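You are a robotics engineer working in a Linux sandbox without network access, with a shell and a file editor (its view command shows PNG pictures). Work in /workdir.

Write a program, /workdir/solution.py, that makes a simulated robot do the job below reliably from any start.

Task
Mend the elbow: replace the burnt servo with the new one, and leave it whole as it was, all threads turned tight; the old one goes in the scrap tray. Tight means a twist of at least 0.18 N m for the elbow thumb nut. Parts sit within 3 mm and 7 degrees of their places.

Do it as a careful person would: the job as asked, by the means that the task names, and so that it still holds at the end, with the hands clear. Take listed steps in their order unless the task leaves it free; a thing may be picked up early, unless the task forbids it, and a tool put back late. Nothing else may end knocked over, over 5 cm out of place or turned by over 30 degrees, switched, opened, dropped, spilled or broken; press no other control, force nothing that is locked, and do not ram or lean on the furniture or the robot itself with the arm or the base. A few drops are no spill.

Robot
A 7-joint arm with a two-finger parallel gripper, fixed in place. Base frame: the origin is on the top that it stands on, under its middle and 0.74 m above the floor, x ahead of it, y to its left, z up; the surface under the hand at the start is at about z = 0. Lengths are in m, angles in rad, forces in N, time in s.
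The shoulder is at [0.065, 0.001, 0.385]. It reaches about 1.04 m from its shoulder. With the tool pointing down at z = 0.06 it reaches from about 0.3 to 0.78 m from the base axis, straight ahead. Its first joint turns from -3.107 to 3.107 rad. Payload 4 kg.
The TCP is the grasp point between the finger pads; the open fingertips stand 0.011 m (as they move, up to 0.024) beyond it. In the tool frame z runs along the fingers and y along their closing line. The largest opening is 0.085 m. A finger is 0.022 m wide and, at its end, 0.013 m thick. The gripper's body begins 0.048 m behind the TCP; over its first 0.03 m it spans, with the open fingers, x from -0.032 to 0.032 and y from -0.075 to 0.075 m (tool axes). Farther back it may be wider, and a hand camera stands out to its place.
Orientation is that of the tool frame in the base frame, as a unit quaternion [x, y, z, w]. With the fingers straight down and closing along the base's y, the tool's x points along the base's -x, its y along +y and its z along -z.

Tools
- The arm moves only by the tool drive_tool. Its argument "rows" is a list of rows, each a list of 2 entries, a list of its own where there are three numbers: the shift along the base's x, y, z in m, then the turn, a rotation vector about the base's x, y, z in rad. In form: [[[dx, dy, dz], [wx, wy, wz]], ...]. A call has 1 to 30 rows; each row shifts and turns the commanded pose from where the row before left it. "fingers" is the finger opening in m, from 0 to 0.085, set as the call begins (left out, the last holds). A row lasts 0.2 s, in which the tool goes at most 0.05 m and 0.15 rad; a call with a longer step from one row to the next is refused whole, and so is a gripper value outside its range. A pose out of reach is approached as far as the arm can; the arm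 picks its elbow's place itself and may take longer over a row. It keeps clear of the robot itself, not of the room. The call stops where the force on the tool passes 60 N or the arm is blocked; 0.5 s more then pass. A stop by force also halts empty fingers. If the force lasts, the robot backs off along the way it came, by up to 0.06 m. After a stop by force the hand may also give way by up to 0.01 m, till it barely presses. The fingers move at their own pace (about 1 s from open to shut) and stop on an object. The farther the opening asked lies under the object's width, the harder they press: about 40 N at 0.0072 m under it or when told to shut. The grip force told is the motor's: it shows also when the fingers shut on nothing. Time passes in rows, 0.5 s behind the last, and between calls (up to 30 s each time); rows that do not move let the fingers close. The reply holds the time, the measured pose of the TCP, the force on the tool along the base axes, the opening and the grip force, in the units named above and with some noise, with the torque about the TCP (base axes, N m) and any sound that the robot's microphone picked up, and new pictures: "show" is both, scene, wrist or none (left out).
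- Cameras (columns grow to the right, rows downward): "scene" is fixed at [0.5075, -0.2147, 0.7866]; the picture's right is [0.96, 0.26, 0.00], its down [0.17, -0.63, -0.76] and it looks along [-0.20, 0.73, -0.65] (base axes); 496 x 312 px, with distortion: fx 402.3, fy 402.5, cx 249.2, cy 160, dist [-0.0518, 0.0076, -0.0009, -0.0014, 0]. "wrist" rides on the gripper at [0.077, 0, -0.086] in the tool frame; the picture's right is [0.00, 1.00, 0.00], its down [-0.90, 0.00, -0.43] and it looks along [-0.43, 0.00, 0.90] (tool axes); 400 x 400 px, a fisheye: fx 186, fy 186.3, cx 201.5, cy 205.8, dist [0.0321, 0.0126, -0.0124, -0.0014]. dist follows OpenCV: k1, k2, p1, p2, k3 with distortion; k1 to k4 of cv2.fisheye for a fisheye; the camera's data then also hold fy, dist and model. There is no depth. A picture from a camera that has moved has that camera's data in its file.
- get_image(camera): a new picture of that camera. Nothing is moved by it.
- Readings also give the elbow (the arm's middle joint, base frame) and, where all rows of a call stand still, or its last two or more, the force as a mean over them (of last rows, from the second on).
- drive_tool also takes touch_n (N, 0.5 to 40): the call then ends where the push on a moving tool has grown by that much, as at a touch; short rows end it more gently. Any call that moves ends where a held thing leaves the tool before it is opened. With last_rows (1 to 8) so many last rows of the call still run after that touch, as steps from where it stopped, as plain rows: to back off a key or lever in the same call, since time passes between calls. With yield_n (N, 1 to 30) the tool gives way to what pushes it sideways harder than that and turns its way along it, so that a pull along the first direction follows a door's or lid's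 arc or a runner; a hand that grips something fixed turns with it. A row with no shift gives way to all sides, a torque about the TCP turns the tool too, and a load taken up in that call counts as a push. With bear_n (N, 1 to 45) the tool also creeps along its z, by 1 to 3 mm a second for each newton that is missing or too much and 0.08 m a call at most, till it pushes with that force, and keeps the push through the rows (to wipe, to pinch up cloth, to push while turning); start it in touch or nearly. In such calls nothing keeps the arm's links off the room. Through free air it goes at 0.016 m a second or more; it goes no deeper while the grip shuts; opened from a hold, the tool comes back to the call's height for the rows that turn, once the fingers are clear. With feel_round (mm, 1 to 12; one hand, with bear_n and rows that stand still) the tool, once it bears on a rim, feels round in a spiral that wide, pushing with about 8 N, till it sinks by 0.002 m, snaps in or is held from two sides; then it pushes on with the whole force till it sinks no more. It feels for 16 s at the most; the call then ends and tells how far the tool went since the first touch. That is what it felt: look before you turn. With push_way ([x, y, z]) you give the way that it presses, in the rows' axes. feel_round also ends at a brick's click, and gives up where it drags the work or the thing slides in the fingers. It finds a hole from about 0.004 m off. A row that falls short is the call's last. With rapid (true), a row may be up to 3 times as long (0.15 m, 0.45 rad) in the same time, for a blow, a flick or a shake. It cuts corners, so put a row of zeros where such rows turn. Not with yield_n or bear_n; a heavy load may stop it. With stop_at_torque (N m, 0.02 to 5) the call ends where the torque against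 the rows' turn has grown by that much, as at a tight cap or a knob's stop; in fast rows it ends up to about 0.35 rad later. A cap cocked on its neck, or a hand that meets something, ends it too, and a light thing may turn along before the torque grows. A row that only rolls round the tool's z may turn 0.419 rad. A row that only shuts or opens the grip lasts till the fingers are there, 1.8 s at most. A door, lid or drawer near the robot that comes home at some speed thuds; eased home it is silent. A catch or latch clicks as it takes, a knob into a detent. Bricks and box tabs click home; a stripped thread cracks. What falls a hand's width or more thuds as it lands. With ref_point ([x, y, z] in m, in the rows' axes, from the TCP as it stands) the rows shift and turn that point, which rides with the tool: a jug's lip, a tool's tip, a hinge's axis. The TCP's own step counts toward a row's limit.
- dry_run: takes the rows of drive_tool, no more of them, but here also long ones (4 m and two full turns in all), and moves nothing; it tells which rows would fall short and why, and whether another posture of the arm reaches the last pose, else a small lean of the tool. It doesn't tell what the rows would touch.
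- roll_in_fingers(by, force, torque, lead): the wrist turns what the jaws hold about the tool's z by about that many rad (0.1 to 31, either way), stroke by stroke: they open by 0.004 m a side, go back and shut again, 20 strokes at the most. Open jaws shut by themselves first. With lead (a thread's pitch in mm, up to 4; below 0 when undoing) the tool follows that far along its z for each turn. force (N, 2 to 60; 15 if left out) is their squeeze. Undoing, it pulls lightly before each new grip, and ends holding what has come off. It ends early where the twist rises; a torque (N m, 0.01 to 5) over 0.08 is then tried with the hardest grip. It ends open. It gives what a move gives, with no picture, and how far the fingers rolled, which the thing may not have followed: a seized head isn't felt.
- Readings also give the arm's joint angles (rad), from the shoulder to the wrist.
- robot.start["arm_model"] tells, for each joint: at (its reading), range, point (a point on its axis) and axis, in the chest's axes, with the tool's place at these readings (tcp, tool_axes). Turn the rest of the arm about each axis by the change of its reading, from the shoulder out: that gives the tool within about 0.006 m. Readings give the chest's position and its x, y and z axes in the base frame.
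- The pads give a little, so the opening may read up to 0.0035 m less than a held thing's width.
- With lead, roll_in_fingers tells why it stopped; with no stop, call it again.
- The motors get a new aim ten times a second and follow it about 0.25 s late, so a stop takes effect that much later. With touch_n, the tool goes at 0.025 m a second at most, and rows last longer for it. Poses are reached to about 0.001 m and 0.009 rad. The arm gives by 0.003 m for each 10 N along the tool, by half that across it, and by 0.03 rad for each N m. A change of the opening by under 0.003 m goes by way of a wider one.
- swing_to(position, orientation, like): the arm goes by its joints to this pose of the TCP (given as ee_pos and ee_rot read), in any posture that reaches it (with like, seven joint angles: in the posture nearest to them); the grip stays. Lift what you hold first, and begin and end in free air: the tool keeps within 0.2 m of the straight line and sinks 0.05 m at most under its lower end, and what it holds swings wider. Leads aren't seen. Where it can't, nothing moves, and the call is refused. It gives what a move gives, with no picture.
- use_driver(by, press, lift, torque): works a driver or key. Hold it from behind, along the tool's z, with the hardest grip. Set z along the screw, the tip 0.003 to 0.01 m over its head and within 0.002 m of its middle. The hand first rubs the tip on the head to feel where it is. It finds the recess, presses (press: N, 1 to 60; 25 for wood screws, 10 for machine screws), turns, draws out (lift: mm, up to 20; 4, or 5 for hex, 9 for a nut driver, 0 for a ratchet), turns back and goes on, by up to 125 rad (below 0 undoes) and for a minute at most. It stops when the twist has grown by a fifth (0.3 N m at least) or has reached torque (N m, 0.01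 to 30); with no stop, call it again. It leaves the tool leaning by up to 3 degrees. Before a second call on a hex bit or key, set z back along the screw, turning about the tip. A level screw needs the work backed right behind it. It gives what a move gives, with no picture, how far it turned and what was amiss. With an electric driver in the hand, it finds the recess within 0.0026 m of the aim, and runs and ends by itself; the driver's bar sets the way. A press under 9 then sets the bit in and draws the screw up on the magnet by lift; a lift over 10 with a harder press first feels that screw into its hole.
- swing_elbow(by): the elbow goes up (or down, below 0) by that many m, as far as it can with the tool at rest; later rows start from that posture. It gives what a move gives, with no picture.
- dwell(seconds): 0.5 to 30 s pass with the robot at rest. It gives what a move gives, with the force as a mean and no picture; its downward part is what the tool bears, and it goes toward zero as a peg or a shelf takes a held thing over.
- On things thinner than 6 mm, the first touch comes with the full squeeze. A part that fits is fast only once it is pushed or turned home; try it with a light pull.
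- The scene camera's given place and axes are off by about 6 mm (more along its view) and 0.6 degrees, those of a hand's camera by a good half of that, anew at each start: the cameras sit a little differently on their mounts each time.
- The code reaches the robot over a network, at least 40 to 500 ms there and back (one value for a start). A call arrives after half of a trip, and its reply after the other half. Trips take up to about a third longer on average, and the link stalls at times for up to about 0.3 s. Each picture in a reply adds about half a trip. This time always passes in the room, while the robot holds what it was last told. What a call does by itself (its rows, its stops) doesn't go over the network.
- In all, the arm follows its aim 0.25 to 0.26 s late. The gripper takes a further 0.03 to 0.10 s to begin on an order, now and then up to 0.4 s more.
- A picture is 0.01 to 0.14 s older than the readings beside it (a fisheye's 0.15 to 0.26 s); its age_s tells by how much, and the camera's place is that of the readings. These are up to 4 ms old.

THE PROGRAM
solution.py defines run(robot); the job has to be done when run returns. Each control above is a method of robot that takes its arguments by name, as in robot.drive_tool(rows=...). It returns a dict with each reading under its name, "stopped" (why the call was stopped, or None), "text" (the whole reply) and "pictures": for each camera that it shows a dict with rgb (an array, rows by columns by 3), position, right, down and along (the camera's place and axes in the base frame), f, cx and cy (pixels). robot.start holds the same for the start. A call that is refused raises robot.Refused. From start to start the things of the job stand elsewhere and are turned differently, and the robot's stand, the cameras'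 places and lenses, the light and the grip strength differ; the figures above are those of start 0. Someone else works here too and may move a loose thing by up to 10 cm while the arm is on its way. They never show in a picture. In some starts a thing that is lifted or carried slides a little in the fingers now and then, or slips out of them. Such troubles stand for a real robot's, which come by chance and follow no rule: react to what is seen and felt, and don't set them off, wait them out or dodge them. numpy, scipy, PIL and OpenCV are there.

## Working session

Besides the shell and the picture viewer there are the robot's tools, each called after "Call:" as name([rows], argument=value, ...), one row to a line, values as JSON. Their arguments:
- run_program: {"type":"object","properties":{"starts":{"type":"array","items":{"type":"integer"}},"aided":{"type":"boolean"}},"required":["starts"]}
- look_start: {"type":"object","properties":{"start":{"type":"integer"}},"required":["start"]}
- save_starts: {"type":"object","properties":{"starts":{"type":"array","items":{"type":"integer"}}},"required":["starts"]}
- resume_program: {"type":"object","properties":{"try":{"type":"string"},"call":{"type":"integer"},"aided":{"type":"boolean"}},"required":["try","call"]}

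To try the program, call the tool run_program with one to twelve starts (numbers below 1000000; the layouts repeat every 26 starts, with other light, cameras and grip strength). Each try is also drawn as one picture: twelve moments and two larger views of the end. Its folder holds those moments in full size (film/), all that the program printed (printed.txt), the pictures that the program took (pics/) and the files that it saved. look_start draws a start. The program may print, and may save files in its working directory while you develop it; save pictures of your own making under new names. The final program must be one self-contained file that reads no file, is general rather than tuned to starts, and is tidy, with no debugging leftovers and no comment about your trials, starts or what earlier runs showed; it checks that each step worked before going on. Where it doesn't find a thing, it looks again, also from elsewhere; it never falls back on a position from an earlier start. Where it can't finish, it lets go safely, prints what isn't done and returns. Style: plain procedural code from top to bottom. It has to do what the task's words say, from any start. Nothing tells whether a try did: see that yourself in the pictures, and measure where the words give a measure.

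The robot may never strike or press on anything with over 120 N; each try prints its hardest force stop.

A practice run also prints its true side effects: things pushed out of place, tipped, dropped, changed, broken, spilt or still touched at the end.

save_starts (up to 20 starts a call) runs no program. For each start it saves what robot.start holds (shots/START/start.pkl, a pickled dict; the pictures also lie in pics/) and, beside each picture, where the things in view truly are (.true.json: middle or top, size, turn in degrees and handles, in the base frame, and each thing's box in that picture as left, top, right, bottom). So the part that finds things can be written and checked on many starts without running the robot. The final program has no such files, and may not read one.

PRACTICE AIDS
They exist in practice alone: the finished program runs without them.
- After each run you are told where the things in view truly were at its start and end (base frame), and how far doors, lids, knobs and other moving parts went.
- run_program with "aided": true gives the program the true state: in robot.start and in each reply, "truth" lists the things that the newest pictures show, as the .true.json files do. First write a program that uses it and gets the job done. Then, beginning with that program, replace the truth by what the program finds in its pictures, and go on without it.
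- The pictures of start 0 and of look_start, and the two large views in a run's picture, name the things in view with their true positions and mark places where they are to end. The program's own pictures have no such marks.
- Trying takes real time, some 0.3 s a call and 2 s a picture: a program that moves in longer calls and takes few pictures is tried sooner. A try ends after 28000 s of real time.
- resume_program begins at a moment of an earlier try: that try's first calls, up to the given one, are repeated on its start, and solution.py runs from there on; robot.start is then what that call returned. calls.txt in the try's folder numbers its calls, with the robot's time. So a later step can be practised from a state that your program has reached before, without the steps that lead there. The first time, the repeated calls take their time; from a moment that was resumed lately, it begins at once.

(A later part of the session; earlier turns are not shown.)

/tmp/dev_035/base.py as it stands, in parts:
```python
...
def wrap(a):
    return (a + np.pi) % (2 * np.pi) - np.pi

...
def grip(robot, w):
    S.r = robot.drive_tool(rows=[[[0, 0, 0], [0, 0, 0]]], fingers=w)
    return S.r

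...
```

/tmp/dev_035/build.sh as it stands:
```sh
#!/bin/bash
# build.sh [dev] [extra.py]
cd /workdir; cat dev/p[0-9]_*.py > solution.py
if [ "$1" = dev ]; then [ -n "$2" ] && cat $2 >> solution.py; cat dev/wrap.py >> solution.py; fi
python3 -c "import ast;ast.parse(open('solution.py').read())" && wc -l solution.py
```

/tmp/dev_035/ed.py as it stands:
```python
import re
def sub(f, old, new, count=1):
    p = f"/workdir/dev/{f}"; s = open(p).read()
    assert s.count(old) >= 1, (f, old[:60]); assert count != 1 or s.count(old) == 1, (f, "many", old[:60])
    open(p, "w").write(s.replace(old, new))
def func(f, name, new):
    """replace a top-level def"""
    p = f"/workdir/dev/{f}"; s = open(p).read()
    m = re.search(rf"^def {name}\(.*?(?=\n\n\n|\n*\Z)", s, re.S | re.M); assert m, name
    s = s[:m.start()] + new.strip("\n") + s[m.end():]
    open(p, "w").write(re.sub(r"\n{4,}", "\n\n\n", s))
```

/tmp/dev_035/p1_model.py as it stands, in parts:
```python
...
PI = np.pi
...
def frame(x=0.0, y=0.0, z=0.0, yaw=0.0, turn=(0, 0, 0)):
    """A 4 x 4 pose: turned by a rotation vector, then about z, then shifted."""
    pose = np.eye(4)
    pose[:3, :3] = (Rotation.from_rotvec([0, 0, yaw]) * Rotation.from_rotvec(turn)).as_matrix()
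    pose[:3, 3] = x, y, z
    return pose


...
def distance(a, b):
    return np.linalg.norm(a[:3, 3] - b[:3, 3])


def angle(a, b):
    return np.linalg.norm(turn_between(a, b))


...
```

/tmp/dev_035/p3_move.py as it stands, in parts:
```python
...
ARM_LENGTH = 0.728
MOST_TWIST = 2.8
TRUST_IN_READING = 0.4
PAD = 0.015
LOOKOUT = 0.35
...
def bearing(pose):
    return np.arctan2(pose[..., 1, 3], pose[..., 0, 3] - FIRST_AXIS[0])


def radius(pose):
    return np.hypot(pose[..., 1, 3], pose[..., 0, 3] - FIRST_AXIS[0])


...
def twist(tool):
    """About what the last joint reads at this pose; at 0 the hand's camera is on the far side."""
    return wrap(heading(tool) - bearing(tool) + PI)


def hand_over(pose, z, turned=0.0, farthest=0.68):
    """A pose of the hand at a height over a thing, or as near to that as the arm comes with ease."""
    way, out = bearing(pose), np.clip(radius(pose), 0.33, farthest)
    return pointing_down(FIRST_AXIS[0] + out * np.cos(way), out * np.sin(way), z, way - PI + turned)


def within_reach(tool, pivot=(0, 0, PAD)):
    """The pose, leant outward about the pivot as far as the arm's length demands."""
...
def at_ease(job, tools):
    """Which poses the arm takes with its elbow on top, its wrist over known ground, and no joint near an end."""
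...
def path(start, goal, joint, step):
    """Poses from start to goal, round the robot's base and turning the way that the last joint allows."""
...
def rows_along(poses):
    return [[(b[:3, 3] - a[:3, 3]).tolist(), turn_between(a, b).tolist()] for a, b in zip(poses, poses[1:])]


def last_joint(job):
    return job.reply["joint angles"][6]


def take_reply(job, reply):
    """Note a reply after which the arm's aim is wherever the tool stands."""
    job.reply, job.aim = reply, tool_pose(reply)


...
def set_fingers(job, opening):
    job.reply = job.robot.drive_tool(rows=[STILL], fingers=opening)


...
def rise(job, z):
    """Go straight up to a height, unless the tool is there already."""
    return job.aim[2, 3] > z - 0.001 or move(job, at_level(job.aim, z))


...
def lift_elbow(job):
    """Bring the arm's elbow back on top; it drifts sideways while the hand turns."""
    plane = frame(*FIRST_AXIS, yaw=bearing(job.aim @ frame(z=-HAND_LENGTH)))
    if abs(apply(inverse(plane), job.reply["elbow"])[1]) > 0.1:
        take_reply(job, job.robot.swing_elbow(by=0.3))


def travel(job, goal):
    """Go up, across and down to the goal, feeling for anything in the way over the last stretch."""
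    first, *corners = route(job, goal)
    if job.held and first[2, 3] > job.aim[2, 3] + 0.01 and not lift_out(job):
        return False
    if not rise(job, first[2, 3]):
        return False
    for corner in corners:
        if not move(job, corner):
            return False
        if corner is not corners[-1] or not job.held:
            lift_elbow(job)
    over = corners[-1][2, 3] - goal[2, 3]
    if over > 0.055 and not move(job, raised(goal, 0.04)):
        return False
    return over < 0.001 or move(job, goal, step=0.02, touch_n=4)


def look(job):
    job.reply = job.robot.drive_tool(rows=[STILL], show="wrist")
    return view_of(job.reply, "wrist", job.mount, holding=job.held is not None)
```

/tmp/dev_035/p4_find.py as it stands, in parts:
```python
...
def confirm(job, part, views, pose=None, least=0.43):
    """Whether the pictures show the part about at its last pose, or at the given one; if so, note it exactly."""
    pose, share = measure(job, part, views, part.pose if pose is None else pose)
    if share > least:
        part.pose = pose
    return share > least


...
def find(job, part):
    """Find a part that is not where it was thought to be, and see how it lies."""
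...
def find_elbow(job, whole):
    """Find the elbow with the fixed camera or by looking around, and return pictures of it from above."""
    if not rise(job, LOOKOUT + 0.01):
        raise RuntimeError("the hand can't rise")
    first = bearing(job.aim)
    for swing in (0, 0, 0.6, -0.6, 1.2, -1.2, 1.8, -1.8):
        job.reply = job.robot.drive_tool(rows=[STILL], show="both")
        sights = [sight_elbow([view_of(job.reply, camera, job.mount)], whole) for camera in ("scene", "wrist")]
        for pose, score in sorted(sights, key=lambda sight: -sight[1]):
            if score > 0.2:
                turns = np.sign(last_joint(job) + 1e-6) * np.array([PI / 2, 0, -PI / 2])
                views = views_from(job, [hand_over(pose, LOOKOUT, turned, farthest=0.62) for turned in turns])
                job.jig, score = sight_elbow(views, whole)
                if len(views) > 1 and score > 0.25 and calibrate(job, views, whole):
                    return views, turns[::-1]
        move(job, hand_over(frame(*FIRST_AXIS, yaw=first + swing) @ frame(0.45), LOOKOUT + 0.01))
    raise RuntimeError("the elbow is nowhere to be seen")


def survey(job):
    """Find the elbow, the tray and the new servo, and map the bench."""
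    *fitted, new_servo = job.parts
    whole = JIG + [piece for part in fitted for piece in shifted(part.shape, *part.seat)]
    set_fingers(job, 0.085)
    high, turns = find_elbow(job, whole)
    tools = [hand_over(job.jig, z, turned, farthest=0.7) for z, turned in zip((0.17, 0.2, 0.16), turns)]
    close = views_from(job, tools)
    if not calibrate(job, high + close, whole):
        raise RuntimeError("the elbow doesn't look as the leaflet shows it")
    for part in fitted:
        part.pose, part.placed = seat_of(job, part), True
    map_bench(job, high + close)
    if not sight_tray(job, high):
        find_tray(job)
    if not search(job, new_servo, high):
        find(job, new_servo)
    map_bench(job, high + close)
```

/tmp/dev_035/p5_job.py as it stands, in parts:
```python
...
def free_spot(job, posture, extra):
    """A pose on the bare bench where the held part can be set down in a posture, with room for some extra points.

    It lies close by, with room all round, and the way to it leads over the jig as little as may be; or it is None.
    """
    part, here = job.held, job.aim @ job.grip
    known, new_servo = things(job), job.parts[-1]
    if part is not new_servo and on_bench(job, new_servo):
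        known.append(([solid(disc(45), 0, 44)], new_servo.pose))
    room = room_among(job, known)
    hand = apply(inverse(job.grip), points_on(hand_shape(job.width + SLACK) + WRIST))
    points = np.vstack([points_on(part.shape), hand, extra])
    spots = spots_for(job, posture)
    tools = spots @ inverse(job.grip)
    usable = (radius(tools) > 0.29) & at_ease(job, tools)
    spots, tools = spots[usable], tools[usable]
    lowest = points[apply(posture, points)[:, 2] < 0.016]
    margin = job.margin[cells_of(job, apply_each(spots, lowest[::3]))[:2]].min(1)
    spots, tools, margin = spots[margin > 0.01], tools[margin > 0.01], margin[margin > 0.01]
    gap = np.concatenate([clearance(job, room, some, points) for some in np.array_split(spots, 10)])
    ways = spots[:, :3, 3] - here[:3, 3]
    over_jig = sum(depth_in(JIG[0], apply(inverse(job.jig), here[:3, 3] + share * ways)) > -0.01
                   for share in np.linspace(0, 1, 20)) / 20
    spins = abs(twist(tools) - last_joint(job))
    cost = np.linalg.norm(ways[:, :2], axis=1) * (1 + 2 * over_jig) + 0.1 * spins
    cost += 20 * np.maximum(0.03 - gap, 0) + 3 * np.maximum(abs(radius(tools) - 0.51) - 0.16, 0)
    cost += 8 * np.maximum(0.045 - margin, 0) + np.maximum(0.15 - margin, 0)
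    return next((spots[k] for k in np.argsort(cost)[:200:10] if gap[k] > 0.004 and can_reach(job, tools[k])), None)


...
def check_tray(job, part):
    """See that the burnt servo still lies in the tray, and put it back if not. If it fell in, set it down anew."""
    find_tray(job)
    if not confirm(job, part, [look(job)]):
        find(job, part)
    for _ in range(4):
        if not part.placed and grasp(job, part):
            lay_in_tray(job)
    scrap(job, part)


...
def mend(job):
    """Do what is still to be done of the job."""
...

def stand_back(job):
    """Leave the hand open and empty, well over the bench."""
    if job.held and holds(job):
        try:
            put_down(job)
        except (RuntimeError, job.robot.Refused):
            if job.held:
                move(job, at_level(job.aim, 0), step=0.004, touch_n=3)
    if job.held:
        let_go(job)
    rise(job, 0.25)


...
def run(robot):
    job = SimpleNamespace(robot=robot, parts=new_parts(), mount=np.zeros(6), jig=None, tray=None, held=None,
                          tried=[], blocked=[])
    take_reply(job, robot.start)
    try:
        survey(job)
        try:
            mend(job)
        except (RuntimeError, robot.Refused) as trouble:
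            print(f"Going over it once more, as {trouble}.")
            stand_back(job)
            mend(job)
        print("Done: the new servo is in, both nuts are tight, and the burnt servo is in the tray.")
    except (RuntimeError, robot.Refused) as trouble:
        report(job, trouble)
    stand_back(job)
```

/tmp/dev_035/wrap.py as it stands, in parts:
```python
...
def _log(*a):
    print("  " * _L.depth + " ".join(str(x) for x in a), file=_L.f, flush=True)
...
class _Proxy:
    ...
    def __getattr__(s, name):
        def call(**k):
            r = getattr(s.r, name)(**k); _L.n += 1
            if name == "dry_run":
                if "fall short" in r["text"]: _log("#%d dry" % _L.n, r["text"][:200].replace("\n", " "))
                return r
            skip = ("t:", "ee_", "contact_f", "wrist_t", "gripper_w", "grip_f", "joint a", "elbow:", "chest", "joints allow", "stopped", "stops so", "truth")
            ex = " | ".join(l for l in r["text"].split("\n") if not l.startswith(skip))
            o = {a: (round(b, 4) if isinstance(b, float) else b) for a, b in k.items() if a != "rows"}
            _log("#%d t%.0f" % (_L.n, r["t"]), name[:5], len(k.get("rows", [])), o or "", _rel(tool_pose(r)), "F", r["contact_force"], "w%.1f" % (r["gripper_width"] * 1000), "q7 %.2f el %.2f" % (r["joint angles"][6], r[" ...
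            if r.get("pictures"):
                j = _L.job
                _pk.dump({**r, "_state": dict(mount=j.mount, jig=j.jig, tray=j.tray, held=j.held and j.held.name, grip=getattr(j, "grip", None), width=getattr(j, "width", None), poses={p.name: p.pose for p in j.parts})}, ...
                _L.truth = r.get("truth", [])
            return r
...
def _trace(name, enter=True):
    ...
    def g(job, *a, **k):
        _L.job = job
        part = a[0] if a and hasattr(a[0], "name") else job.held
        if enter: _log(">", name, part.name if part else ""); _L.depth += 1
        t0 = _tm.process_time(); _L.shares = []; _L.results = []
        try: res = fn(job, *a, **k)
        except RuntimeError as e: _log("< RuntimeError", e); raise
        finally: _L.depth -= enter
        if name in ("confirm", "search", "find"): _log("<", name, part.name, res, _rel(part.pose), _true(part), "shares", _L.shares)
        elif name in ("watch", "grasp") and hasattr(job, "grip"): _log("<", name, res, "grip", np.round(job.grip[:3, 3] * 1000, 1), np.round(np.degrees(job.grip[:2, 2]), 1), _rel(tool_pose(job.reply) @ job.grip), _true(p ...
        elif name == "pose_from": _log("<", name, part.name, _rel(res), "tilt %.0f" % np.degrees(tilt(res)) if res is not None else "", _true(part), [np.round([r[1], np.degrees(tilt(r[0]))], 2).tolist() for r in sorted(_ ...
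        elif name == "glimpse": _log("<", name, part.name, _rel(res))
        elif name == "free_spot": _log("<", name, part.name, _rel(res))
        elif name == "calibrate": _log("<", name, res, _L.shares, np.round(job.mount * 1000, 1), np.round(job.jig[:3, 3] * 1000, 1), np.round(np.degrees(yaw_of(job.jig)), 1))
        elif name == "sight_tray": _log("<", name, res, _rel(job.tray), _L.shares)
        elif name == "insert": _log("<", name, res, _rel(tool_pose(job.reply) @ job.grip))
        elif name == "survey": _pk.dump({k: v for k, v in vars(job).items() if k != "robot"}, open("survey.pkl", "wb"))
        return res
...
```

```bash
cd /workdir; python3 - <<'E'
exec(open('/workdir/dev/ed.py').read())
func('p3_move.py','move','''
def drive(job, goal, step, **options):
    """Send the rows that lead to the goal, and tell why they were stopped, if they were."""
    rows = rows_along(path(job.aim, goal, last_joint(job), step))
    for first in range(0, len(rows), 30):
        take_reply(job, job.robot.drive_tool(rows=rows[first:first + 30], **options))
        if job.reply["stopped"]:
            return job.reply["stopped"]
    return ""


def move(job, goal, step=0.045, **options):
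    """Drive the tool to the goal, dipping the elbow past the robot's own mast; False if it is stopped or falls short."""
    goal = within_reach(goal, job.grip[:3, 3] if job.held else (0, 0, PAD))
    stopped = drive(job, goal, step, **options)
    for _ in range(2):
        if "robot's body" in stopped:
            take_reply(job, job.robot.swing_elbow(by=-0.01))
            stopped = drive(job, goal, step, **options)
    if stopped or distance(job.aim, goal) > 0.008 or angle(job.aim, goal) > 0.05:
        return False
    job.aim = frame(*TRUST_IN_READING * (job.aim[:3, 3] - goal[:3, 3])) @ goal
    return True
''')
sub('p3_move.py','''def travel(job, goal):''','''def ready_arm(job):
    """Raise the empty hand, and if the shoulder or the wrist is folded over, swing the arm into its usual posture."""
    if not rise(job, LOOKOUT + 0.01):
        raise RuntimeError("the hand can't rise")
    first, *_, sixth, _ = job.reply["joint angles"]
    if abs(wrap(first - bearing(job.aim))) > PI / 2 or sixth < 0:
        move(job, hand_over(job.aim, LOOKOUT + 0.07, np.clip(twist(job.aim), -1.5, 1.5), farthest=0.38))
        usual = [float(bearing(job.aim)), 0.2, 0, 1.6, 0, 1.35, float(twist(job.aim))]
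        take_reply(job, job.robot.swing_to(position=job.reply["ee_pos"], orientation=job.reply["ee_rot"], like=usual))


def travel(job, goal):''')
sub('p3_move.py','''        if not move(job, corner):
            return False
        if corner is not corners[-1] or not job.held:
            lift_elbow(job)
''','''        arrived = move(job, corner)
        if not (arrived and job.held and corner is corners[-1]):
            lift_elbow(job)
        if not arrived:
            return False
''')
sub('p4_find.py','''    if not rise(job, LOOKOUT + 0.01):
        raise RuntimeError("the hand can't rise")
    first = bearing''','''    first = bearing''')
sub('p4_find.py','''    set_fingers(job, 0.085)
    high, turns''','''    set_fingers(job, 0.085)
    ready_arm(job)
    high, turns''')
sub('p5_job.py','''            stand_back(job)
            mend(job)''','''            stand_back(job)
            ready_arm(job)
            mend(job)''')
sub('p5_job.py','''    if not confirm(job, part, [look(job)]):
        find(job, part)
    for _ in range(4)''','''    if part.pose is None or not confirm(job, part, [look(job)]):
        find(job, part)
    for _ in range(4)''')
sub('p5_job.py','''    usable = (radius(tools) > 0.29) & at_ease(job, tools)''','''    usable = (radius(tools) > 0.29) & (bearing(tools) < MAST_BEARING) & at_ease(job, tools)''')
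sub('p3_move.py','''MOST_TWIST = 2.8
''','''MOST_TWIST = 2.8
MAST_BEARING = 1.6
''')
E
grep -n "\.pose" dev/p5_job.py | wc -l; dev/build.sh dev; awk 'length>120' dev/p[0-9]_*.py
```

```text
29
1776 solution.py
    """Drive the tool to the goal, dipping the elbow past the robot's own mast; False if it is stopped or falls short."""
```

```bash
cd /workdir; python3 - <<'E'
exec(open('/workdir/dev/ed.py').read())
sub('p3_move.py',"dipping the elbow past the robot's own mast; False if it is stopped or falls short.","dipping the elbow past the robot's mast; False if it is stopped or falls short.")
sub('p5_job.py','''        except (RuntimeError, robot.Refused) as trouble:
            print(f"Going''','''        except Exception as trouble:
            print(f"Going''')
sub('p5_job.py','''    except (RuntimeError, robot.Refused) as trouble:
        report''','''    except Exception as trouble:
        report''')
sub('wrap.py','''        except RuntimeError as e: _log("< RuntimeError", e); raise
''','''        except RuntimeError as e: _log("< RuntimeError", e); raise
        except Exception as e: _log(_tb.format_exc()[-900:]); raise
''')
sub('wrap.py','''"q7 %.2f el %.2f" % (r["joint angles"][6], r["elbow"][2])''','''"q1 %.2f q7 %.2f el %.2f" % (r["joint angles"][0], r["joint angles"][6], r["elbow"][2])''')
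E
dev/build.sh dev; awk 'length>120' dev/p[0-9]_*.py
```

```text
1777 solution.py
```

Call:
run_program(starts=[207,215,1023,1001,217,218,219,220,221,222,223,224], aided=true)

```text
start 207: the program ran to its end; ended at 1265 s after 293 calls; force stops 0; side effects: none; picture: runs/046_start207/film.png
truly, at the start (base frame, m): new servo middle [0.117, 0.251, 0.022], turned -174.0 degrees; forearm link middle [0.34, 0.416, 0.083], turned 45.0 degrees; bearing bridge middle [0.294, 0.371, 0.089], turned 45.0 degrees; elbow thumb nut middle [0.33, 0.335, 0.102], turned 45.0 degrees; elbow thumb nut middle [0.259, 0.406, 0.102], turned 45.0 degrees; burnt servo middle [0.286, 0.363, 0.044], turned 45.0 degrees; scrap top [0.473, 0.593, 0.004], turned 66.0 degrees; elbow leaflet middle [0.089, 0.574, 0.133], turned 26.0 degrees
truly, at the end (base frame, m): new servo middle [0.287, 0.362, 0.044], turned 45.0 degrees; forearm link middle [0.34, 0.416, 0.083], turned 45.0 degrees; bearing bridge middle [0.294, 0.37, 0.089], turned 45.0 degrees; elbow thumb nut middle [0.33, 0.335, 0.102], turned -85.0 degrees; elbow thumb nut middle [0.259, 0.406, 0.102], turned 26.0 degrees; burnt servo middle [0.471, 0.591, 0.026], turned -115.0 degrees; scrap top [0.473, 0.593, 0.004], turned 66.0 degrees; scrap tray middle [0.473, 0.593, 0.018], turned 66.0 degrees; output flange middle [0.655, 0.632, 0.029], turned 58.0 degrees; elbow leaflet middle [0.089, 0.574, 0.133], turned 26.0 degrees
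Done: the new servo is in, both nuts are tight, and the burnt servo is in the tray.
calls 293 cpu 78

start 215: the program ran to its end; ended at 1370 s after 322 calls; force stops 0; side effects: none; picture: runs/046_start215/film.png
truly, at the start (base frame, m): new servo middle [0.358, -0.052, 0.022], turned 120.0 degrees; servo horn middle [0.506, 0.158, 0.069], turned 45.0 degrees; forearm link middle [0.552, 0.204, 0.083], turned 45.0 degrees; bearing bridge middle [0.506, 0.158, 0.089], turned 45.0 degrees; elbow thumb nut middle [0.542, 0.123, 0.102], turned 45.0 degrees; elbow thumb nut middle [0.471, 0.194, 0.102], turned 45.0 degrees; burnt servo middle [0.499, 0.151, 0.044], turned 45.0 degrees; scrap top [0.664, 0.393, 0.004], turned 67.0 degrees
truly, at the end (base frame, m): new servo middle [0.499, 0.151, 0.044], turned 45.0 degrees; servo horn middle [0.506, 0.159, 0.069], turned 45.0 degrees; forearm link middle [0.552, 0.205, 0.083], turned 45.0 degrees; bearing bridge middle [0.506, 0.159, 0.089], turned 45.0 degrees; elbow thumb nut middle [0.542, 0.123, 0.102], turned 164.0 degrees; elbow thumb nut middle [0.471, 0.194, 0.102], turned -5.0 degrees; burnt servo middle [0.664, 0.394, 0.026], turned 66.0 degrees; scrap top [0.664, 0.393, 0.004], turned 67.0 degrees; scrap tray middle [0.664, 0.393, 0.018], turned 67.0 degrees; output flange middle [0.867, 0.42, 0.029], turned 58.0 degrees; elbow leaflet middle [0.344, 0.459, 0.133], turned 49.0 degrees; orange filament spool middle [0.57, 0.745, 0.033], turned 62.0 degrees
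Done: the new servo is in, both nuts are tight, and the burnt servo is in the tray.
calls 322 cpu 84

start 1023: the program ran to its end; ended at 1314 s after 294 calls; force stops 0; side effects: none; picture: runs/046_start1023/film.png
truly, at the start (base frame, m): new servo middle [0.326, 0.039, 0.022], turned -101.0 degrees; forearm link middle [0.552, 0.204, 0.083], turned 45.0 degrees; bearing bridge middle [0.506, 0.158, 0.089], turned 45.0 degrees; elbow thumb nut middle [0.542, 0.123, 0.102], turned 45.0 degrees; elbow thumb nut middle [0.471, 0.194, 0.102], turned 45.0 degrees; burnt servo middle [0.499, 0.151, 0.044], turned 45.0 degrees; scrap top [0.67, 0.441, 0.004], turned 25.0 degrees
truly, at the end (base frame, m): new servo middle [0.499, 0.151, 0.044], turned 45.0 degrees; forearm link middle [0.552, 0.204, 0.083], turned 44.0 degrees; bearing bridge middle [0.506, 0.159, 0.089], turned 45.0 degrees; elbow thumb nut middle [0.542, 0.123, 0.102], turned 173.0 degrees; elbow thumb nut middle [0.471, 0.194, 0.102], turned 4.0 degrees; burnt servo middle [0.665, 0.439, 0.026], turned -154.0 degrees; scrap top [0.67, 0.441, 0.004], turned 25.0 degrees; scrap tray middle [0.67, 0.441, 0.018], turned 25.0 degrees; output flange middle [0.867, 0.42, 0.029], turned 58.0 degrees; elbow leaflet middle [0.303, 0.338, 0.133], turned 43.0 degrees; orange filament spool middle [0.57, 0.745, 0.033], turned 62.0 degrees
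Done: the new servo is in, both nuts are tight, and the burnt servo is in the tray.
calls 294 cpu 77

start 1001: the program ran to its end; ended at 1304 s after 290 calls; force stops 0; side effects: none; picture: runs/046_start1001/film.png
truly, at the start (base frame, m): new servo middle [0.026, 0.32, 0.022], turned 135.0 degrees; servo horn middle [0.294, 0.371, 0.069], turned 45.0 degrees; forearm link middle [0.34, 0.416, 0.083], turned 45.0 degrees; bearing bridge middle [0.294, 0.371, 0.089], turned 45.0 degrees; elbow thumb nut middle [0.33, 0.335, 0.102], turned 45.0 degrees; elbow thumb nut middle [0.259, 0.406, 0.102], turned 45.0 degrees; burnt servo middle [0.286, 0.363, 0.044], turned 45.0 degrees; scrap top [0.317, 0.639, 0.004], turned 15.0 degrees
truly, at the end (base frame, m): new servo middle [0.287, 0.363, 0.044], turned 45.0 degrees; servo horn middle [0.295, 0.371, 0.069], turned 45.0 degrees; forearm link middle [0.34, 0.417, 0.083], turned 45.0 degrees; bearing bridge middle [0.294, 0.371, 0.089], turned 45.0 degrees; elbow thumb nut middle [0.33, 0.335, 0.102], turned -168.0 degrees; elbow thumb nut middle [0.259, 0.406, 0.102], turned -25.0 degrees; burnt servo middle [0.316, 0.642, 0.026], turned 16.0 degrees; scrap top [0.317, 0.639, 0.004], turned 15.0 degrees; scrap tray middle [0.317, 0.639, 0.018], turned 15.0 degrees; elbow leaflet middle [0.06, 0.671, 0.133], turned 47.0 degrees; orange filament spool middle [0.358, 0.957, 0.033], turned 62.0 degrees; output flange middle [0.655, 0.632, 0.029], turned 58.0 degrees
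Done: the new servo is in, both nuts are tight, and the burnt servo is in the tray.
calls 290 cpu 79

start 217: the program ran to its end; ended at 1398 s after 310 calls; force stops 0; side effects: none; picture: runs/046_start217/film.png
truly, at the start (base frame, m): new servo middle [0.326, 0.039, 0.022], turned -101.0 degrees; forearm link middle [0.552, 0.204, 0.083], turned 45.0 degrees; bearing bridge middle [0.506, 0.158, 0.089], turned 45.0 degrees; elbow thumb nut middle [0.542, 0.123, 0.102], turned 45.0 degrees; elbow thumb nut middle [0.471, 0.194, 0.102], turned 45.0 degrees; burnt servo middle [0.499, 0.151, 0.044], turned 45.0 degrees; scrap top [0.67, 0.441, 0.004], turned 25.0 degrees
truly, at the end (base frame, m): new servo middle [0.499, 0.151, 0.044], turned 45.0 degrees; forearm link middle [0.552, 0.204, 0.083], turned 45.0 degrees; bearing bridge middle [0.506, 0.158, 0.089], turned 45.0 degrees; elbow thumb nut middle [0.542, 0.123, 0.102], turned 159.0 degrees; elbow thumb nut middle [0.471, 0.194, 0.102], turned -11.0 degrees; burnt servo middle [0.669, 0.434, 0.026], turned -154.0 degrees; scrap top [0.67, 0.441, 0.004], turned 25.0 degrees; scrap tray middle [0.67, 0.441, 0.018], turned 25.0 degrees; output flange middle [0.867, 0.42, 0.029], turned 58.0 degrees; elbow leaflet middle [0.303, 0.338, 0.133], turned 43.0 degrees; orange filament spool middle [0.57, 0.745, 0.033], turned 62.0 degrees
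Done: the new servo is in, both nuts are tight, and the burnt servo is in the tray.
calls 310 cpu 99

start 218: the program ran to its end; ended at 1636 s after 367 calls; force stops 0; side effects: none; picture: runs/046_start218/film.png
truly, at the start (base frame, m): new servo middle [0.017, -0.323, 0.022], turned -116.0 degrees; servo horn middle [0.158, -0.506, 0.069], turned -45.0 degrees; forearm link middle [0.204, -0.552, 0.083], turned -45.0 degrees; bearing bridge middle [0.158, -0.506, 0.089], turned -45.0 degrees; elbow thumb nut middle [0.123, -0.542, 0.102], turned -45.0 degrees; elbow thumb nut middle [0.194, -0.471, 0.102], turned -45.0 degrees; burnt servo middle [0.151, -0.499, 0.044], turned -45.0 degrees; scrap top [0.482, -0.686, 0.004], turned -86.0 degrees
truly, at the end (base frame, m): new servo middle [0.15, -0.499, 0.044], turned -45.0 degrees; servo horn middle [0.158, -0.507, 0.069], turned -45.0 degrees; forearm link middle [0.205, -0.553, 0.083], turned -45.0 degrees; bearing bridge middle [0.158, -0.507, 0.089], turned -45.0 degrees; elbow thumb nut middle [0.123, -0.542, 0.102], turned 11.0 degrees; elbow thumb nut middle [0.194, -0.471, 0.102], turned 31.0 degrees; burnt servo middle [0.482, -0.686, 0.016], turned 4.0 degrees; scrap top [0.482, -0.686, 0.004], turned -86.0 degrees; scrap tray middle [0.482, -0.686, 0.018], turned -86.0 degrees; elbow leaflet middle [0.351, -0.306, 0.133], turned -61.0 degrees; output flange middle [0.42, -0.867, 0.029], turned -32.0 degrees; orange filament spool middle [0.745, -0.57, 0.033], turned -28.0 degrees
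Done: the new servo is in, both nuts are tight, and the burnt servo is in the tray.
calls 367 cpu 160

start 219: the program ran to its end; ended at 2055 s after 615 calls; force stops 0; side effects: none; picture: runs/046_start219/film.png
truly, at the start (base frame, m): new servo middle [0.13, 0.351, 0.022], turned -60.0 degrees; forearm link middle [0.34, 0.416, 0.083], turned 45.0 degrees; bearing bridge middle [0.294, 0.371, 0.089], turned 45.0 degrees; elbow thumb nut middle [0.33, 0.335, 0.102], turned 45.0 degrees; elbow thumb nut middle [0.259, 0.406, 0.102], turned 45.0 degrees; burnt servo middle [0.286, 0.363, 0.044], turned 45.0 degrees; scrap top [0.536, 0.666, 0.004], turned 51.0 degrees
truly, at the end (base frame, m): new servo middle [0.287, 0.363, 0.044], turned 45.0 degrees; forearm link middle [0.341, 0.417, 0.083], turned 45.0 degrees; bearing bridge middle [0.294, 0.371, 0.089], turned 45.0 degrees; elbow thumb nut middle [0.33, 0.335, 0.102], turned -170.0 degrees; elbow thumb nut middle [0.259, 0.406, 0.102], turned -68.0 degrees; burnt servo middle [0.533, 0.658, 0.026], turned 51.0 degrees; scrap top [0.536, 0.666, 0.004], turned 51.0 degrees; scrap tray middle [0.536, 0.666, 0.018], turned 51.0 degrees; output flange middle [0.655, 0.632, 0.029], turned 58.0 degrees
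Done: the new servo is in, both nuts are tight, and the burnt servo is in the tray.
calls 615 cpu 246

start 220: the program ran to its end; ended at 1286 s after 291 calls; force stops 0; side effects: none; picture: runs/046_start220/film.png
truly, at the start (base frame, m): new servo middle [0.346, -0.05, 0.022], turned -78.0 degrees; forearm link middle [0.552, 0.204, 0.083], turned 45.0 degrees; bearing bridge middle [0.506, 0.158, 0.089], turned 45.0 degrees; elbow thumb nut middle [0.542, 0.123, 0.102], turned 45.0 degrees; elbow thumb nut middle [0.471, 0.194, 0.102], turned 45.0 degrees; burnt servo middle [0.499, 0.151, 0.044], turned 45.0 degrees; scrap top [0.69, 0.424, 0.004], turned 25.0 degrees; elbow leaflet middle [0.27, 0.339, 0.133], turned 51.0 degrees
truly, at the end (base frame, m): new servo middle [0.498, 0.151, 0.044], turned 45.0 degrees; forearm link middle [0.552, 0.205, 0.083], turned 45.0 degrees; bearing bridge middle [0.506, 0.159, 0.089], turned 45.0 degrees; elbow thumb nut middle [0.542, 0.123, 0.102], turned -2.0 degrees; elbow thumb nut middle [0.471, 0.194, 0.102], turned 155.0 degrees; burnt servo middle [0.685, 0.423, 0.026], turned -155.0 degrees; scrap top [0.69, 0.424, 0.004], turned 25.0 degrees; scrap tray middle [0.69, 0.424, 0.018], turned 25.0 degrees; output flange middle [0.867, 0.42, 0.029], turned 58.0 degrees; elbow leaflet middle [0.27, 0.339, 0.133], turned 51.0 degrees; orange filament spool middle [0.57, 0.745, 0.033], turned 62.0 degrees
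Done: the new servo is in, both nuts are tight, and the burnt servo is in the tray.
calls 291 cpu 84

start 221: the program ran to its end; ended at 1323 s after 315 calls; force stops 0; side effects: none; picture: runs/046_start221/film.png
truly, at the start (base frame, m): new servo middle [0.026, 0.32, 0.022], turned 135.0 degrees; servo horn middle [0.294, 0.371, 0.069], turned 45.0 degrees; forearm link middle [0.34, 0.416, 0.083], turned 45.0 degrees; bearing bridge middle [0.294, 0.371, 0.089], turned 45.0 degrees; elbow thumb nut middle [0.33, 0.335, 0.102], turned 45.0 degrees; elbow thumb nut middle [0.259, 0.406, 0.102], turned 45.0 degrees; burnt servo middle [0.286, 0.363, 0.044], turned 45.0 degrees; scrap top [0.317, 0.639, 0.004], turned 15.0 degrees; elbow leaflet middle [0.06, 0.671, 0.133], turned 47.0 degrees; scrap tray middle [0.317, 0.639, 0.018], turned 15.0 degrees
truly, at the end (base frame, m): new servo middle [0.286, 0.363, 0.044], turned 45.0 degrees; servo horn middle [0.294, 0.371, 0.069], turned 45.0 degrees; forearm link middle [0.34, 0.417, 0.083], turned 45.0 degrees; bearing bridge middle [0.294, 0.371, 0.089], turned 45.0 degrees; elbow thumb nut middle [0.33, 0.335, 0.102], turned 78.0 degrees; elbow thumb nut middle [0.259, 0.406, 0.102], turned -21.0 degrees; burnt servo middle [0.315, 0.635, 0.026], turned 16.0 degrees; scrap top [0.317, 0.639, 0.004], turned 15.0 degrees; scrap tray middle [0.317, 0.639, 0.018], turned 15.0 degrees; elbow leaflet middle [0.06, 0.671, 0.133], turned 47.0 degrees; orange filament spool middle [0.358, 0.957, 0.033], turned 62.0 degrees; output flange middle [0.655, 0.632, 0.029], turned 58.0 degrees
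Done: the new servo is in, both nuts are tight, and the burnt servo is in the tray.
calls 315 cpu 95

start 222: the program ran to its end; ended at 1443 s after 314 calls; force stops 0; side effects: none; picture: runs/046_start222/film.png
truly, at the start (base frame, m): new servo middle [0.735, 0.12, 0.022], turned -76.0 degrees; servo horn middle [0.78, -0.004, 0.069], turned 180.0 degrees; forearm link middle [0.715, -0.004, 0.083], turned 180.0 degrees; bearing bridge middle [0.78, -0.004, 0.089], turned 180.0 degrees; elbow thumb nut middle [0.78, 0.046, 0.102], turned 180.0 degrees; elbow thumb nut middle [0.78, -0.054, 0.102], turned 180.0 degrees; burnt servo middle [0.791, -0.004, 0.044], turned 180.0 degrees; scrap top [0.464, -0.112, 0.004], turned 172.0 degrees; output flange middle [0.34, 0.066, 0.029], turned -167.0 degrees; scrap tray middle [0.464, -0.112, 0.018], turned 172.0 degrees
truly, at the end (base frame, m): new servo middle [0.791, -0.004, 0.044], turned -180.0 degrees; servo horn middle [0.78, -0.004, 0.069], turned -180.0 degrees; forearm link middle [0.715, -0.005, 0.083], turned -180.0 degrees; bearing bridge middle [0.779, -0.005, 0.089], turned -180.0 degrees; elbow thumb nut middle [0.78, 0.046, 0.102], turned -76.0 degrees; elbow thumb nut middle [0.78, -0.054, 0.102], turned -75.0 degrees; burnt servo middle [0.467, -0.113, 0.026], turned 173.0 degrees; scrap top [0.464, -0.112, 0.004], turned 172.0 degrees; scrap tray middle [0.464, -0.112, 0.018], turned 172.0 degrees; output flange middle [0.34, 0.066, 0.029], turned -167.0 degrees; orange filament spool middle [0.32, -0.374, 0.033], turned -163.0 degrees; elbow leaflet middle [0.806, -0.299, 0.133], turned 167.0 degrees
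Done: the new servo is in, both nuts are tight, and the burnt servo is in the tray.
calls 314 cpu 84

start 223: the program ran to its end; ended at 1295 s after 291 calls; force stops 0; side effects: none; picture: runs/046_start223/film.png
truly, at the start (base frame, m): new servo middle [0.035, -0.258, 0.022], turned -22.0 degrees; forearm link middle [0.485, -0.246, 0.083], turned 0.0 degrees; bearing bridge middle [0.42, -0.246, 0.089], turned 0.0 degrees; elbow thumb nut middle [0.42, -0.296, 0.102], turned 0.0 degrees; elbow thumb nut middle [0.42, -0.196, 0.102], turned 0.0 degrees; burnt servo middle [0.409, -0.246, 0.044], turned 0.0 degrees; scrap top [0.785, -0.149, 0.004], turned 16.0 degrees; elbow leaflet middle [0.397, 0.063, 0.133], turned -1.0 degrees
truly, at the end (base frame, m): new servo middle [0.409, -0.246, 0.044], turned 1.0 degrees; forearm link middle [0.485, -0.246, 0.083], turned 0.0 degrees; bearing bridge middle [0.421, -0.246, 0.089], turned 0.0 degrees; elbow thumb nut middle [0.42, -0.296, 0.102], turned 104.0 degrees; elbow thumb nut middle [0.42, -0.196, 0.102], turned 118.0 degrees; burnt servo middle [0.783, -0.144, 0.026], turned 16.0 degrees; scrap top [0.785, -0.149, 0.004], turned 16.0 degrees; scrap tray middle [0.785, -0.149, 0.018], turned 16.0 degrees; output flange middle [0.86, -0.316, 0.029], turned 13.0 degrees; orange filament spool middle [0.88, 0.124, 0.033], turned 17.0 degrees; elbow leaflet middle [0.397, 0.063, 0.133], turned -1.0 degrees
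Done: the new servo is in, both nuts are tight, and the burnt servo is in the tray.
calls 291 cpu 89

start 224: the program ran to its end; ended at 1403 s after 336 calls; force stops 0; side effects: none; picture: runs/046_start224/film.png
truly, at the start (base frame, m): new servo middle [0.244, 0.388, 0.022], turned -54.0 degrees; forearm link middle [0.411, 0.346, 0.083], turned 45.0 degrees; bearing bridge middle [0.365, 0.3, 0.089], turned 45.0 degrees; elbow thumb nut middle [0.4, 0.264, 0.102], turned 45.0 degrees; elbow thumb nut middle [0.33, 0.335, 0.102], turned 45.0 degrees; burnt servo middle [0.357, 0.292, 0.044], turned 45.0 degrees; scrap top [0.538, 0.549, 0.004], turned 53.0 degrees; elbow leaflet middle [0.096, 0.533, 0.133], turned 53.0 degrees; scrap tray middle [0.538, 0.549, 0.018], turned 53.0 degrees
truly, at the end (base frame, m): new servo middle [0.358, 0.292, 0.044], turned 45.0 degrees; forearm link middle [0.411, 0.346, 0.083], turned 45.0 degrees; bearing bridge middle [0.365, 0.301, 0.089], turned 45.0 degrees; elbow thumb nut middle [0.4, 0.264, 0.102], turned -33.0 degrees; elbow thumb nut middle [0.33, 0.335, 0.102], turned -42.0 degrees; burnt servo middle [0.535, 0.549, 0.026], turned 52.0 degrees; scrap top [0.538, 0.549, 0.004], turned 53.0 degrees; scrap tray middle [0.538, 0.549, 0.018], turned 53.0 degrees; output flange middle [0.725, 0.561, 0.029], turned 58.0 degrees; elbow leaflet middle [0.096, 0.533, 0.133], turned 53.0 degrees; orange filament spool middle [0.429, 0.887, 0.033], turned 62.0 degrees
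Done: the new servo is in, both nuts are tight, and the burnt servo is in the tray.
calls 336 cpu 109
```

```bash
cd /workdir; rm -rf /tmp/dev_046; cp -r dev /tmp/dev_046; python3 dev/odd.py 046 170 | grep -v "find_tray\|^> check_tray" | cut -c1-190 | head -130
```

```text
===== 046_start1001
===== 046_start1023
===== 046_start207
> survey
     #2 t1 drive 2  (-10.2 459.5 288.5 y-0.0 t0.0) F [0.3, -0.5, 0.2] w85.1 q1 1.61 q7 1.35 el 0.76 STOP stopped in row 1: the arm was blocked (arm near the robot's body); the
===== 046_start215
> put_on horn
    #197 < insert True (-0.5 1.1 58.5 y-0.1 t0.2)
> put_on back nut
    #310 < insert True (-0.2 50.3 99.8 y50.8 t0.1)
===== 046_start217
> put_on bridge
    #215 < confirm bridge False (-211.0 -119.5 0.0 y-89.8 t0.0) TRUE (-278.6 -93.6 0.4 y-89.9 t0.1) tilt 0 shares [0.09]
    #216 > find bridge
    #228 < find bridge None (-278.5 -94.2 0.1 y-89.8 t0.1) TRUE (-278.6 -93.6 0.4 y-89.9 t0.1) tilt 0 shares [0.95, 0.95, 0.96, 0.97, 0.24, 0.23, 0.28, 0.27, 0.59, 0.59, 0.82, 0.8
    #228 < grasp False grip [-0.  0. 26.] [-0. -0.] (-257.8 -60.6 103.9 y-33.1 t0.1)  shares [0.95] 0.97
===== 046_start218
> scrap burnt servo
     #133 t726 drive 21  (-9.3 0.7 137.7 y89.5 t0.4) F [0.2, -0.3, -0.1] w0.0 q1 -1.24 q7 -0.74 el 0.68 STOP stopped in row 1: the held thing left the tool; the commanded pose
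    #133 > note_loss burnt servo
    #135 > find burnt servo
    #147 < find burnt servo None (-7.6 -5.7 49.0 y70.7 t87.7) TRUE (12.7 -12.1 48.0 y45.2 t0.1) tilt 90 shares [0.48, 0.48, 0.42, 0.41, 0.71, 0.71, 0.54, 0.53, 0.39, 0.4, 0.39, 0.
> put_on new servo
    #183 < watch False grip [ 9.9 -0.3 35.4] [-1.1  0.2] (-12.4 -10.5 54.8 y-0.1 t1.8) TRUE (-12.8 -0.9 45.1 y0.2 t0.1) tilt 0 shares [0.43] 0.7
    #183 < insert False (-12.4 -10.5 54.8 y-0.1 t1.8)
    #183 > put_down new servo
    #194 < confirm new servo False (-15.0 -130.0 0.0 y-0.3 t0.0) TRUE (-15.3 -121.1 -0.1 y0.2 t0.1) tilt 0 shares [0.42]
    #194 < search new servo True (-14.2 -122.0 -0.0 y0.5 t0.1) TRUE (-15.3 -121.1 -0.1 y0.2 t0.1) tilt 0 shares [0.79, 0.71, 0.75, 0.26]
> put_on forearm
     #249 t1001 drive 2  (228.8 17.2 41.3 y89.7 t0.2) F [-0.6, -1.4, 1.9] w0.2 q1 -1.15 q7 -1.13 el 0.46 STOP stopped in row 1: the held thing left the tool; the commanded pos
    #249 < insert False (229.4 18.2 14.7 y-90.5 t0.3)
    #249 > put_down forearm
    #249 > note_loss forearm
    #251 > find forearm
    #262 < find forearm None (226.9 19.0 -0.5 y-90.2 t0.1) TRUE (226.0 19.2 -0.2 y-89.8 t0.1) tilt 0 shares [0.98, 0.77, 0.72, 0.97, 0.21, 0.18, 0.19, 0.21, 0.49, 0.61, 0.48, 0.43
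===== 046_start219
> take_off bridge
     #73 t551 drive 8 {'touch_n': 15} (-5.8 -0.8 131.8 y-89.5 t1.0) F [0.2, -0.7, -0.1] w0.1 q1 0.87 q7 1.15 el 0.70 STOP stopped in row 8: the force on the tool changed by as
    #73 > note_loss bridge
    #75 > find bridge
    #78 < find bridge None (-0.2 0.2 85.0 y0.4 t0.1) TRUE (-1.3 -0.7 84.1 y0.3 t0.0) tilt 0 shares [0.89]
> scrap burnt servo
    #157 < confirm burnt servo False (379.7 37.4 4.0 y6.3 t0.0) TRUE (371.3 35.7 4.2 y6.3 t0.0) tilt 0 shares [0.24]
    #157 < search burnt servo False (379.7 37.4 4.0 y6.3 t0.0) TRUE (371.3 35.7 4.2 y6.3 t0.0) tilt 0 shares [0.46, 0.83]
> put_on new servo
    #163 < confirm new servo False (-128.6 102.3 -0.0 y-107.1 t0.0) TRUE (-39.9 110.8 -0.0 y-115.7 t0.0) tilt 0 shares [0.02]
    #163 < search new servo True (-38.6 110.7 0.0 y-115.8 t0.0) TRUE (-39.9 110.8 -0.0 y-115.7 t0.0) tilt 0 shares [0.76, 0.46]
    #164 < grasp False grip [ 0. -0. 42.] [-0.  0.] (-131.3 103.3 120.1 y-106.7 t0.1)  shares [0.76] 0.46
    #175 < insert False (-36.8 110.7 0.1 y-116.4 t0.2)
    #175 > put_down new servo
     #196 t795 drive 2  (208.0 84.5 143.1 y154.0 t0.4) F [-0.2, 0.2, -0.5] w0.0 q1 1.06 q7 -0.73 el 0.58 STOP stopped in row 2: the held thing left the tool; the commanded pos
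    #196 < insert False (208.1 84.9 101.4 y-116.3 t0.3)
    #196 > put_down new servo
    #196 > note_loss new servo
    #198 > find new servo
    #211 < find new servo None (140.9 114.7 12.9 y127.3 t88.4) TRUE (127.0 96.1 12.1 y-44.7 t0.0) tilt 90 shares [0.35, 0.35, 0.4, 0.38, 0.58, 0.59, 0.71, 0.71, 0.37, 0.37, 0.36, 
    #220 > put_down new servo
    #229 > find new servo
    #244 < find new servo None (252.2 113.9 13.1 y-130.1 t89.0) TRUE (268.4 99.6 12.1 y-44.7 t0.0) tilt 90 shares [0.42, 0.41, 0.42, 0.41, 0.6, 0.6, 0.78, 0.78, 0.37, 0.37, 0.37, 
    #244 < grasp False grip [15.2 -0.3 25.5] [-55.1   0.3] (255.4 51.8 106.8 y167.6 t74.2)  shares [0.42] 0.78
    #252 > put_down new servo
    #261 > find new servo
    #275 < find new servo None (224.1 105.4 13.0 y-122.9 t89.4) TRUE (240.9 91.6 12.1 y-44.7 t0.0) tilt 90 shares [0.4, 0.4, 0.36, 0.35, 0.67, 0.65, 0.79, 0.79, 0.3, 0.3, 0.35, 0.
    #275 < grasp False grip [-17.1   1.3  13.4] [57.1  0.4] (238.4 78.0 119.2 y157.9 t85.1)  shares [0.4] 0.8
    #283 > put_down new servo
    #292 > find new servo
    #306 < find new servo None (109.3 -148.9 -1.0 y86.4 t0.0) TRUE (109.1 -149.4 0.2 y86.3 t0.0) tilt 0 shares [0.67, 0.68, 0.71, 0.71, 0.41, 0.42, 0.42, 0.42, 0.44, 0.44, 0.41, 0
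    #306 < grasp False grip [-17.1   0.8  15.5] [57.3 -0.2] (101.3 -129.4 110.6 y-171.4 t89.5)  shares [0.67] 0.72
> put_on forearm
    #393 < insert False (50.6 1.1 92.7 y-0.3 t0.2)
    #393 > put_down forearm
    #447 < insert False (49.4 1.4 91.5 y-0.3 t0.3)
    #447 > put_down forearm
    #501 < insert False (49.7 0.8 92.1 y0.1 t0.1)
    #501 > put_down forearm
===== 046_start220
===== 046_start221
> put_on front nut
    #236 < confirm front nut False (-90.7 -130.2 0.0 y129.9 t0.0) TRUE (-18.5 -104.7 0.4 y-55.2 t0.0) tilt 0 shares [0.0]
    #237 > find front nut
    #251 < find front nut None (-18.6 -104.0 0.0 y-69.8 t0.0) TRUE (-18.5 -104.7 0.4 y-55.2 t0.0) tilt 0 shares [0.91, 0.91, 0.89, 0.89, 0.36, 0.34, 0.35, 0.36, 0.34, 0.33, 0.37, 
    #251 < grasp False grip [ 0.  -0.  26.5] [-0. -0.] (-37.9 -70.2 118.0 y-105.9 t0.1)  shares [0.91] 0.91
===== 046_start222
> put_on front nut
     #250 t898 drive 4 {'touch_n': 15} (-0.7 -49.6 123.6 y-114.7 t0.7) F [1.0, -1.0, -0.6] w26.2 q1 0.09 q7 -2.02 el 0.48 STOP stopped in row 4: the force on the tool changed 
     #258 t912 drive 4 {'touch_n': 15} (-0.8 -49.5 123.5 y-155.0 t0.9) F [12.8, 1.7, -12.5] w26.1 q1 0.11 q7 -2.70 el 0.49
     #259 t913 drive 1 {'show': 'wrist'} (-0.8 -49.5 123.5 y-155.0 t1.0) F [12.5, 2.8, -13.2] w26.1 q1 0.11 q7 -2.70 el 0.49
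     #272 t941 drive 10 {'bear_n': 5} (9.7 -49.9 118.0 y176.7 t1.4) F [-25.1, 1.2, 3.1] w26.2 q1 0.22 q7 -3.07 el 0.46  out of reach, approached as far as the arm can: row 10 
    #273 < insert True (10.6 -50.7 93.7 y-48.1 t2.0)
===== 046_start223
===== 046_start224
> take_off front nut
    #34 < watch False grip [-2.2 -0.7 25.8] [-0.3  0.1] (-103.3 -132.8 23.9 y120.6 t0.1) TRUE (-103.8 -130.8 24.6 y-61.5 t0.0) tilt 1 shares [0.71] 0.9
> take_off bridge
    #77 < watch False grip [ 1.4  0.8 29.4] [-0.5 -0.1] (165.0 189.3 21.6 y44.2 t0.5) TRUE (164.1 190.5 19.9 y44.5 t0.0) tilt 1 shares [0.77] 0.87
> put_on new servo
     #155 t690 drive 3 {'touch_n': 4} (-15.4 1.8 95.6 y-89.9 t1.3) F [-5.0, -6.0, 14.0] w3.2 q1 0.50 q7 1.02 el 0.68 STOP stopped in row 3: the force on the tool changed by as
    #155 < insert False (-15.0 0.5 53.8 y0.2 t0.8)
    #155 > put_down new servo
    #155 > note_loss new servo
     #156 t691 drive 2  (-11.4 2.7 123.7 y-89.9 t0.8) F [0.4, 0.1, 0.7] w0.0 q1 0.47 q7 1.05 el 0.69 STOP stopped in row 2: the held thing left the tool; the commanded pose is
    #157 > find new servo
    #160 < confirm new servo False (-15.0 0.5 53.8 y0.2 t0.8) TRUE (-6.7 0.9 50.0 y-44.5 t0.0) tilt 18 shares [0.49]
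    #168 < find new servo None (-13.4 -0.9 28.3 y0.4 t17.9) TRUE (-6.7 0.9 50.0 y-44.5 t0.0) tilt 18 shares [0.46, 0.46, 0.41, 0.41, 0.29, 0.28, 0.27, 0.27, 0.37, 0.37, 0.33, 0.33
    #176 > put_down new servo
    #187 < grasp False grip [-0.4 -5.9 34. ] [ 1.6 15.9] (18.8 139.3 48.0 y-45.9 t0.3)  shares [0.68] 0
```

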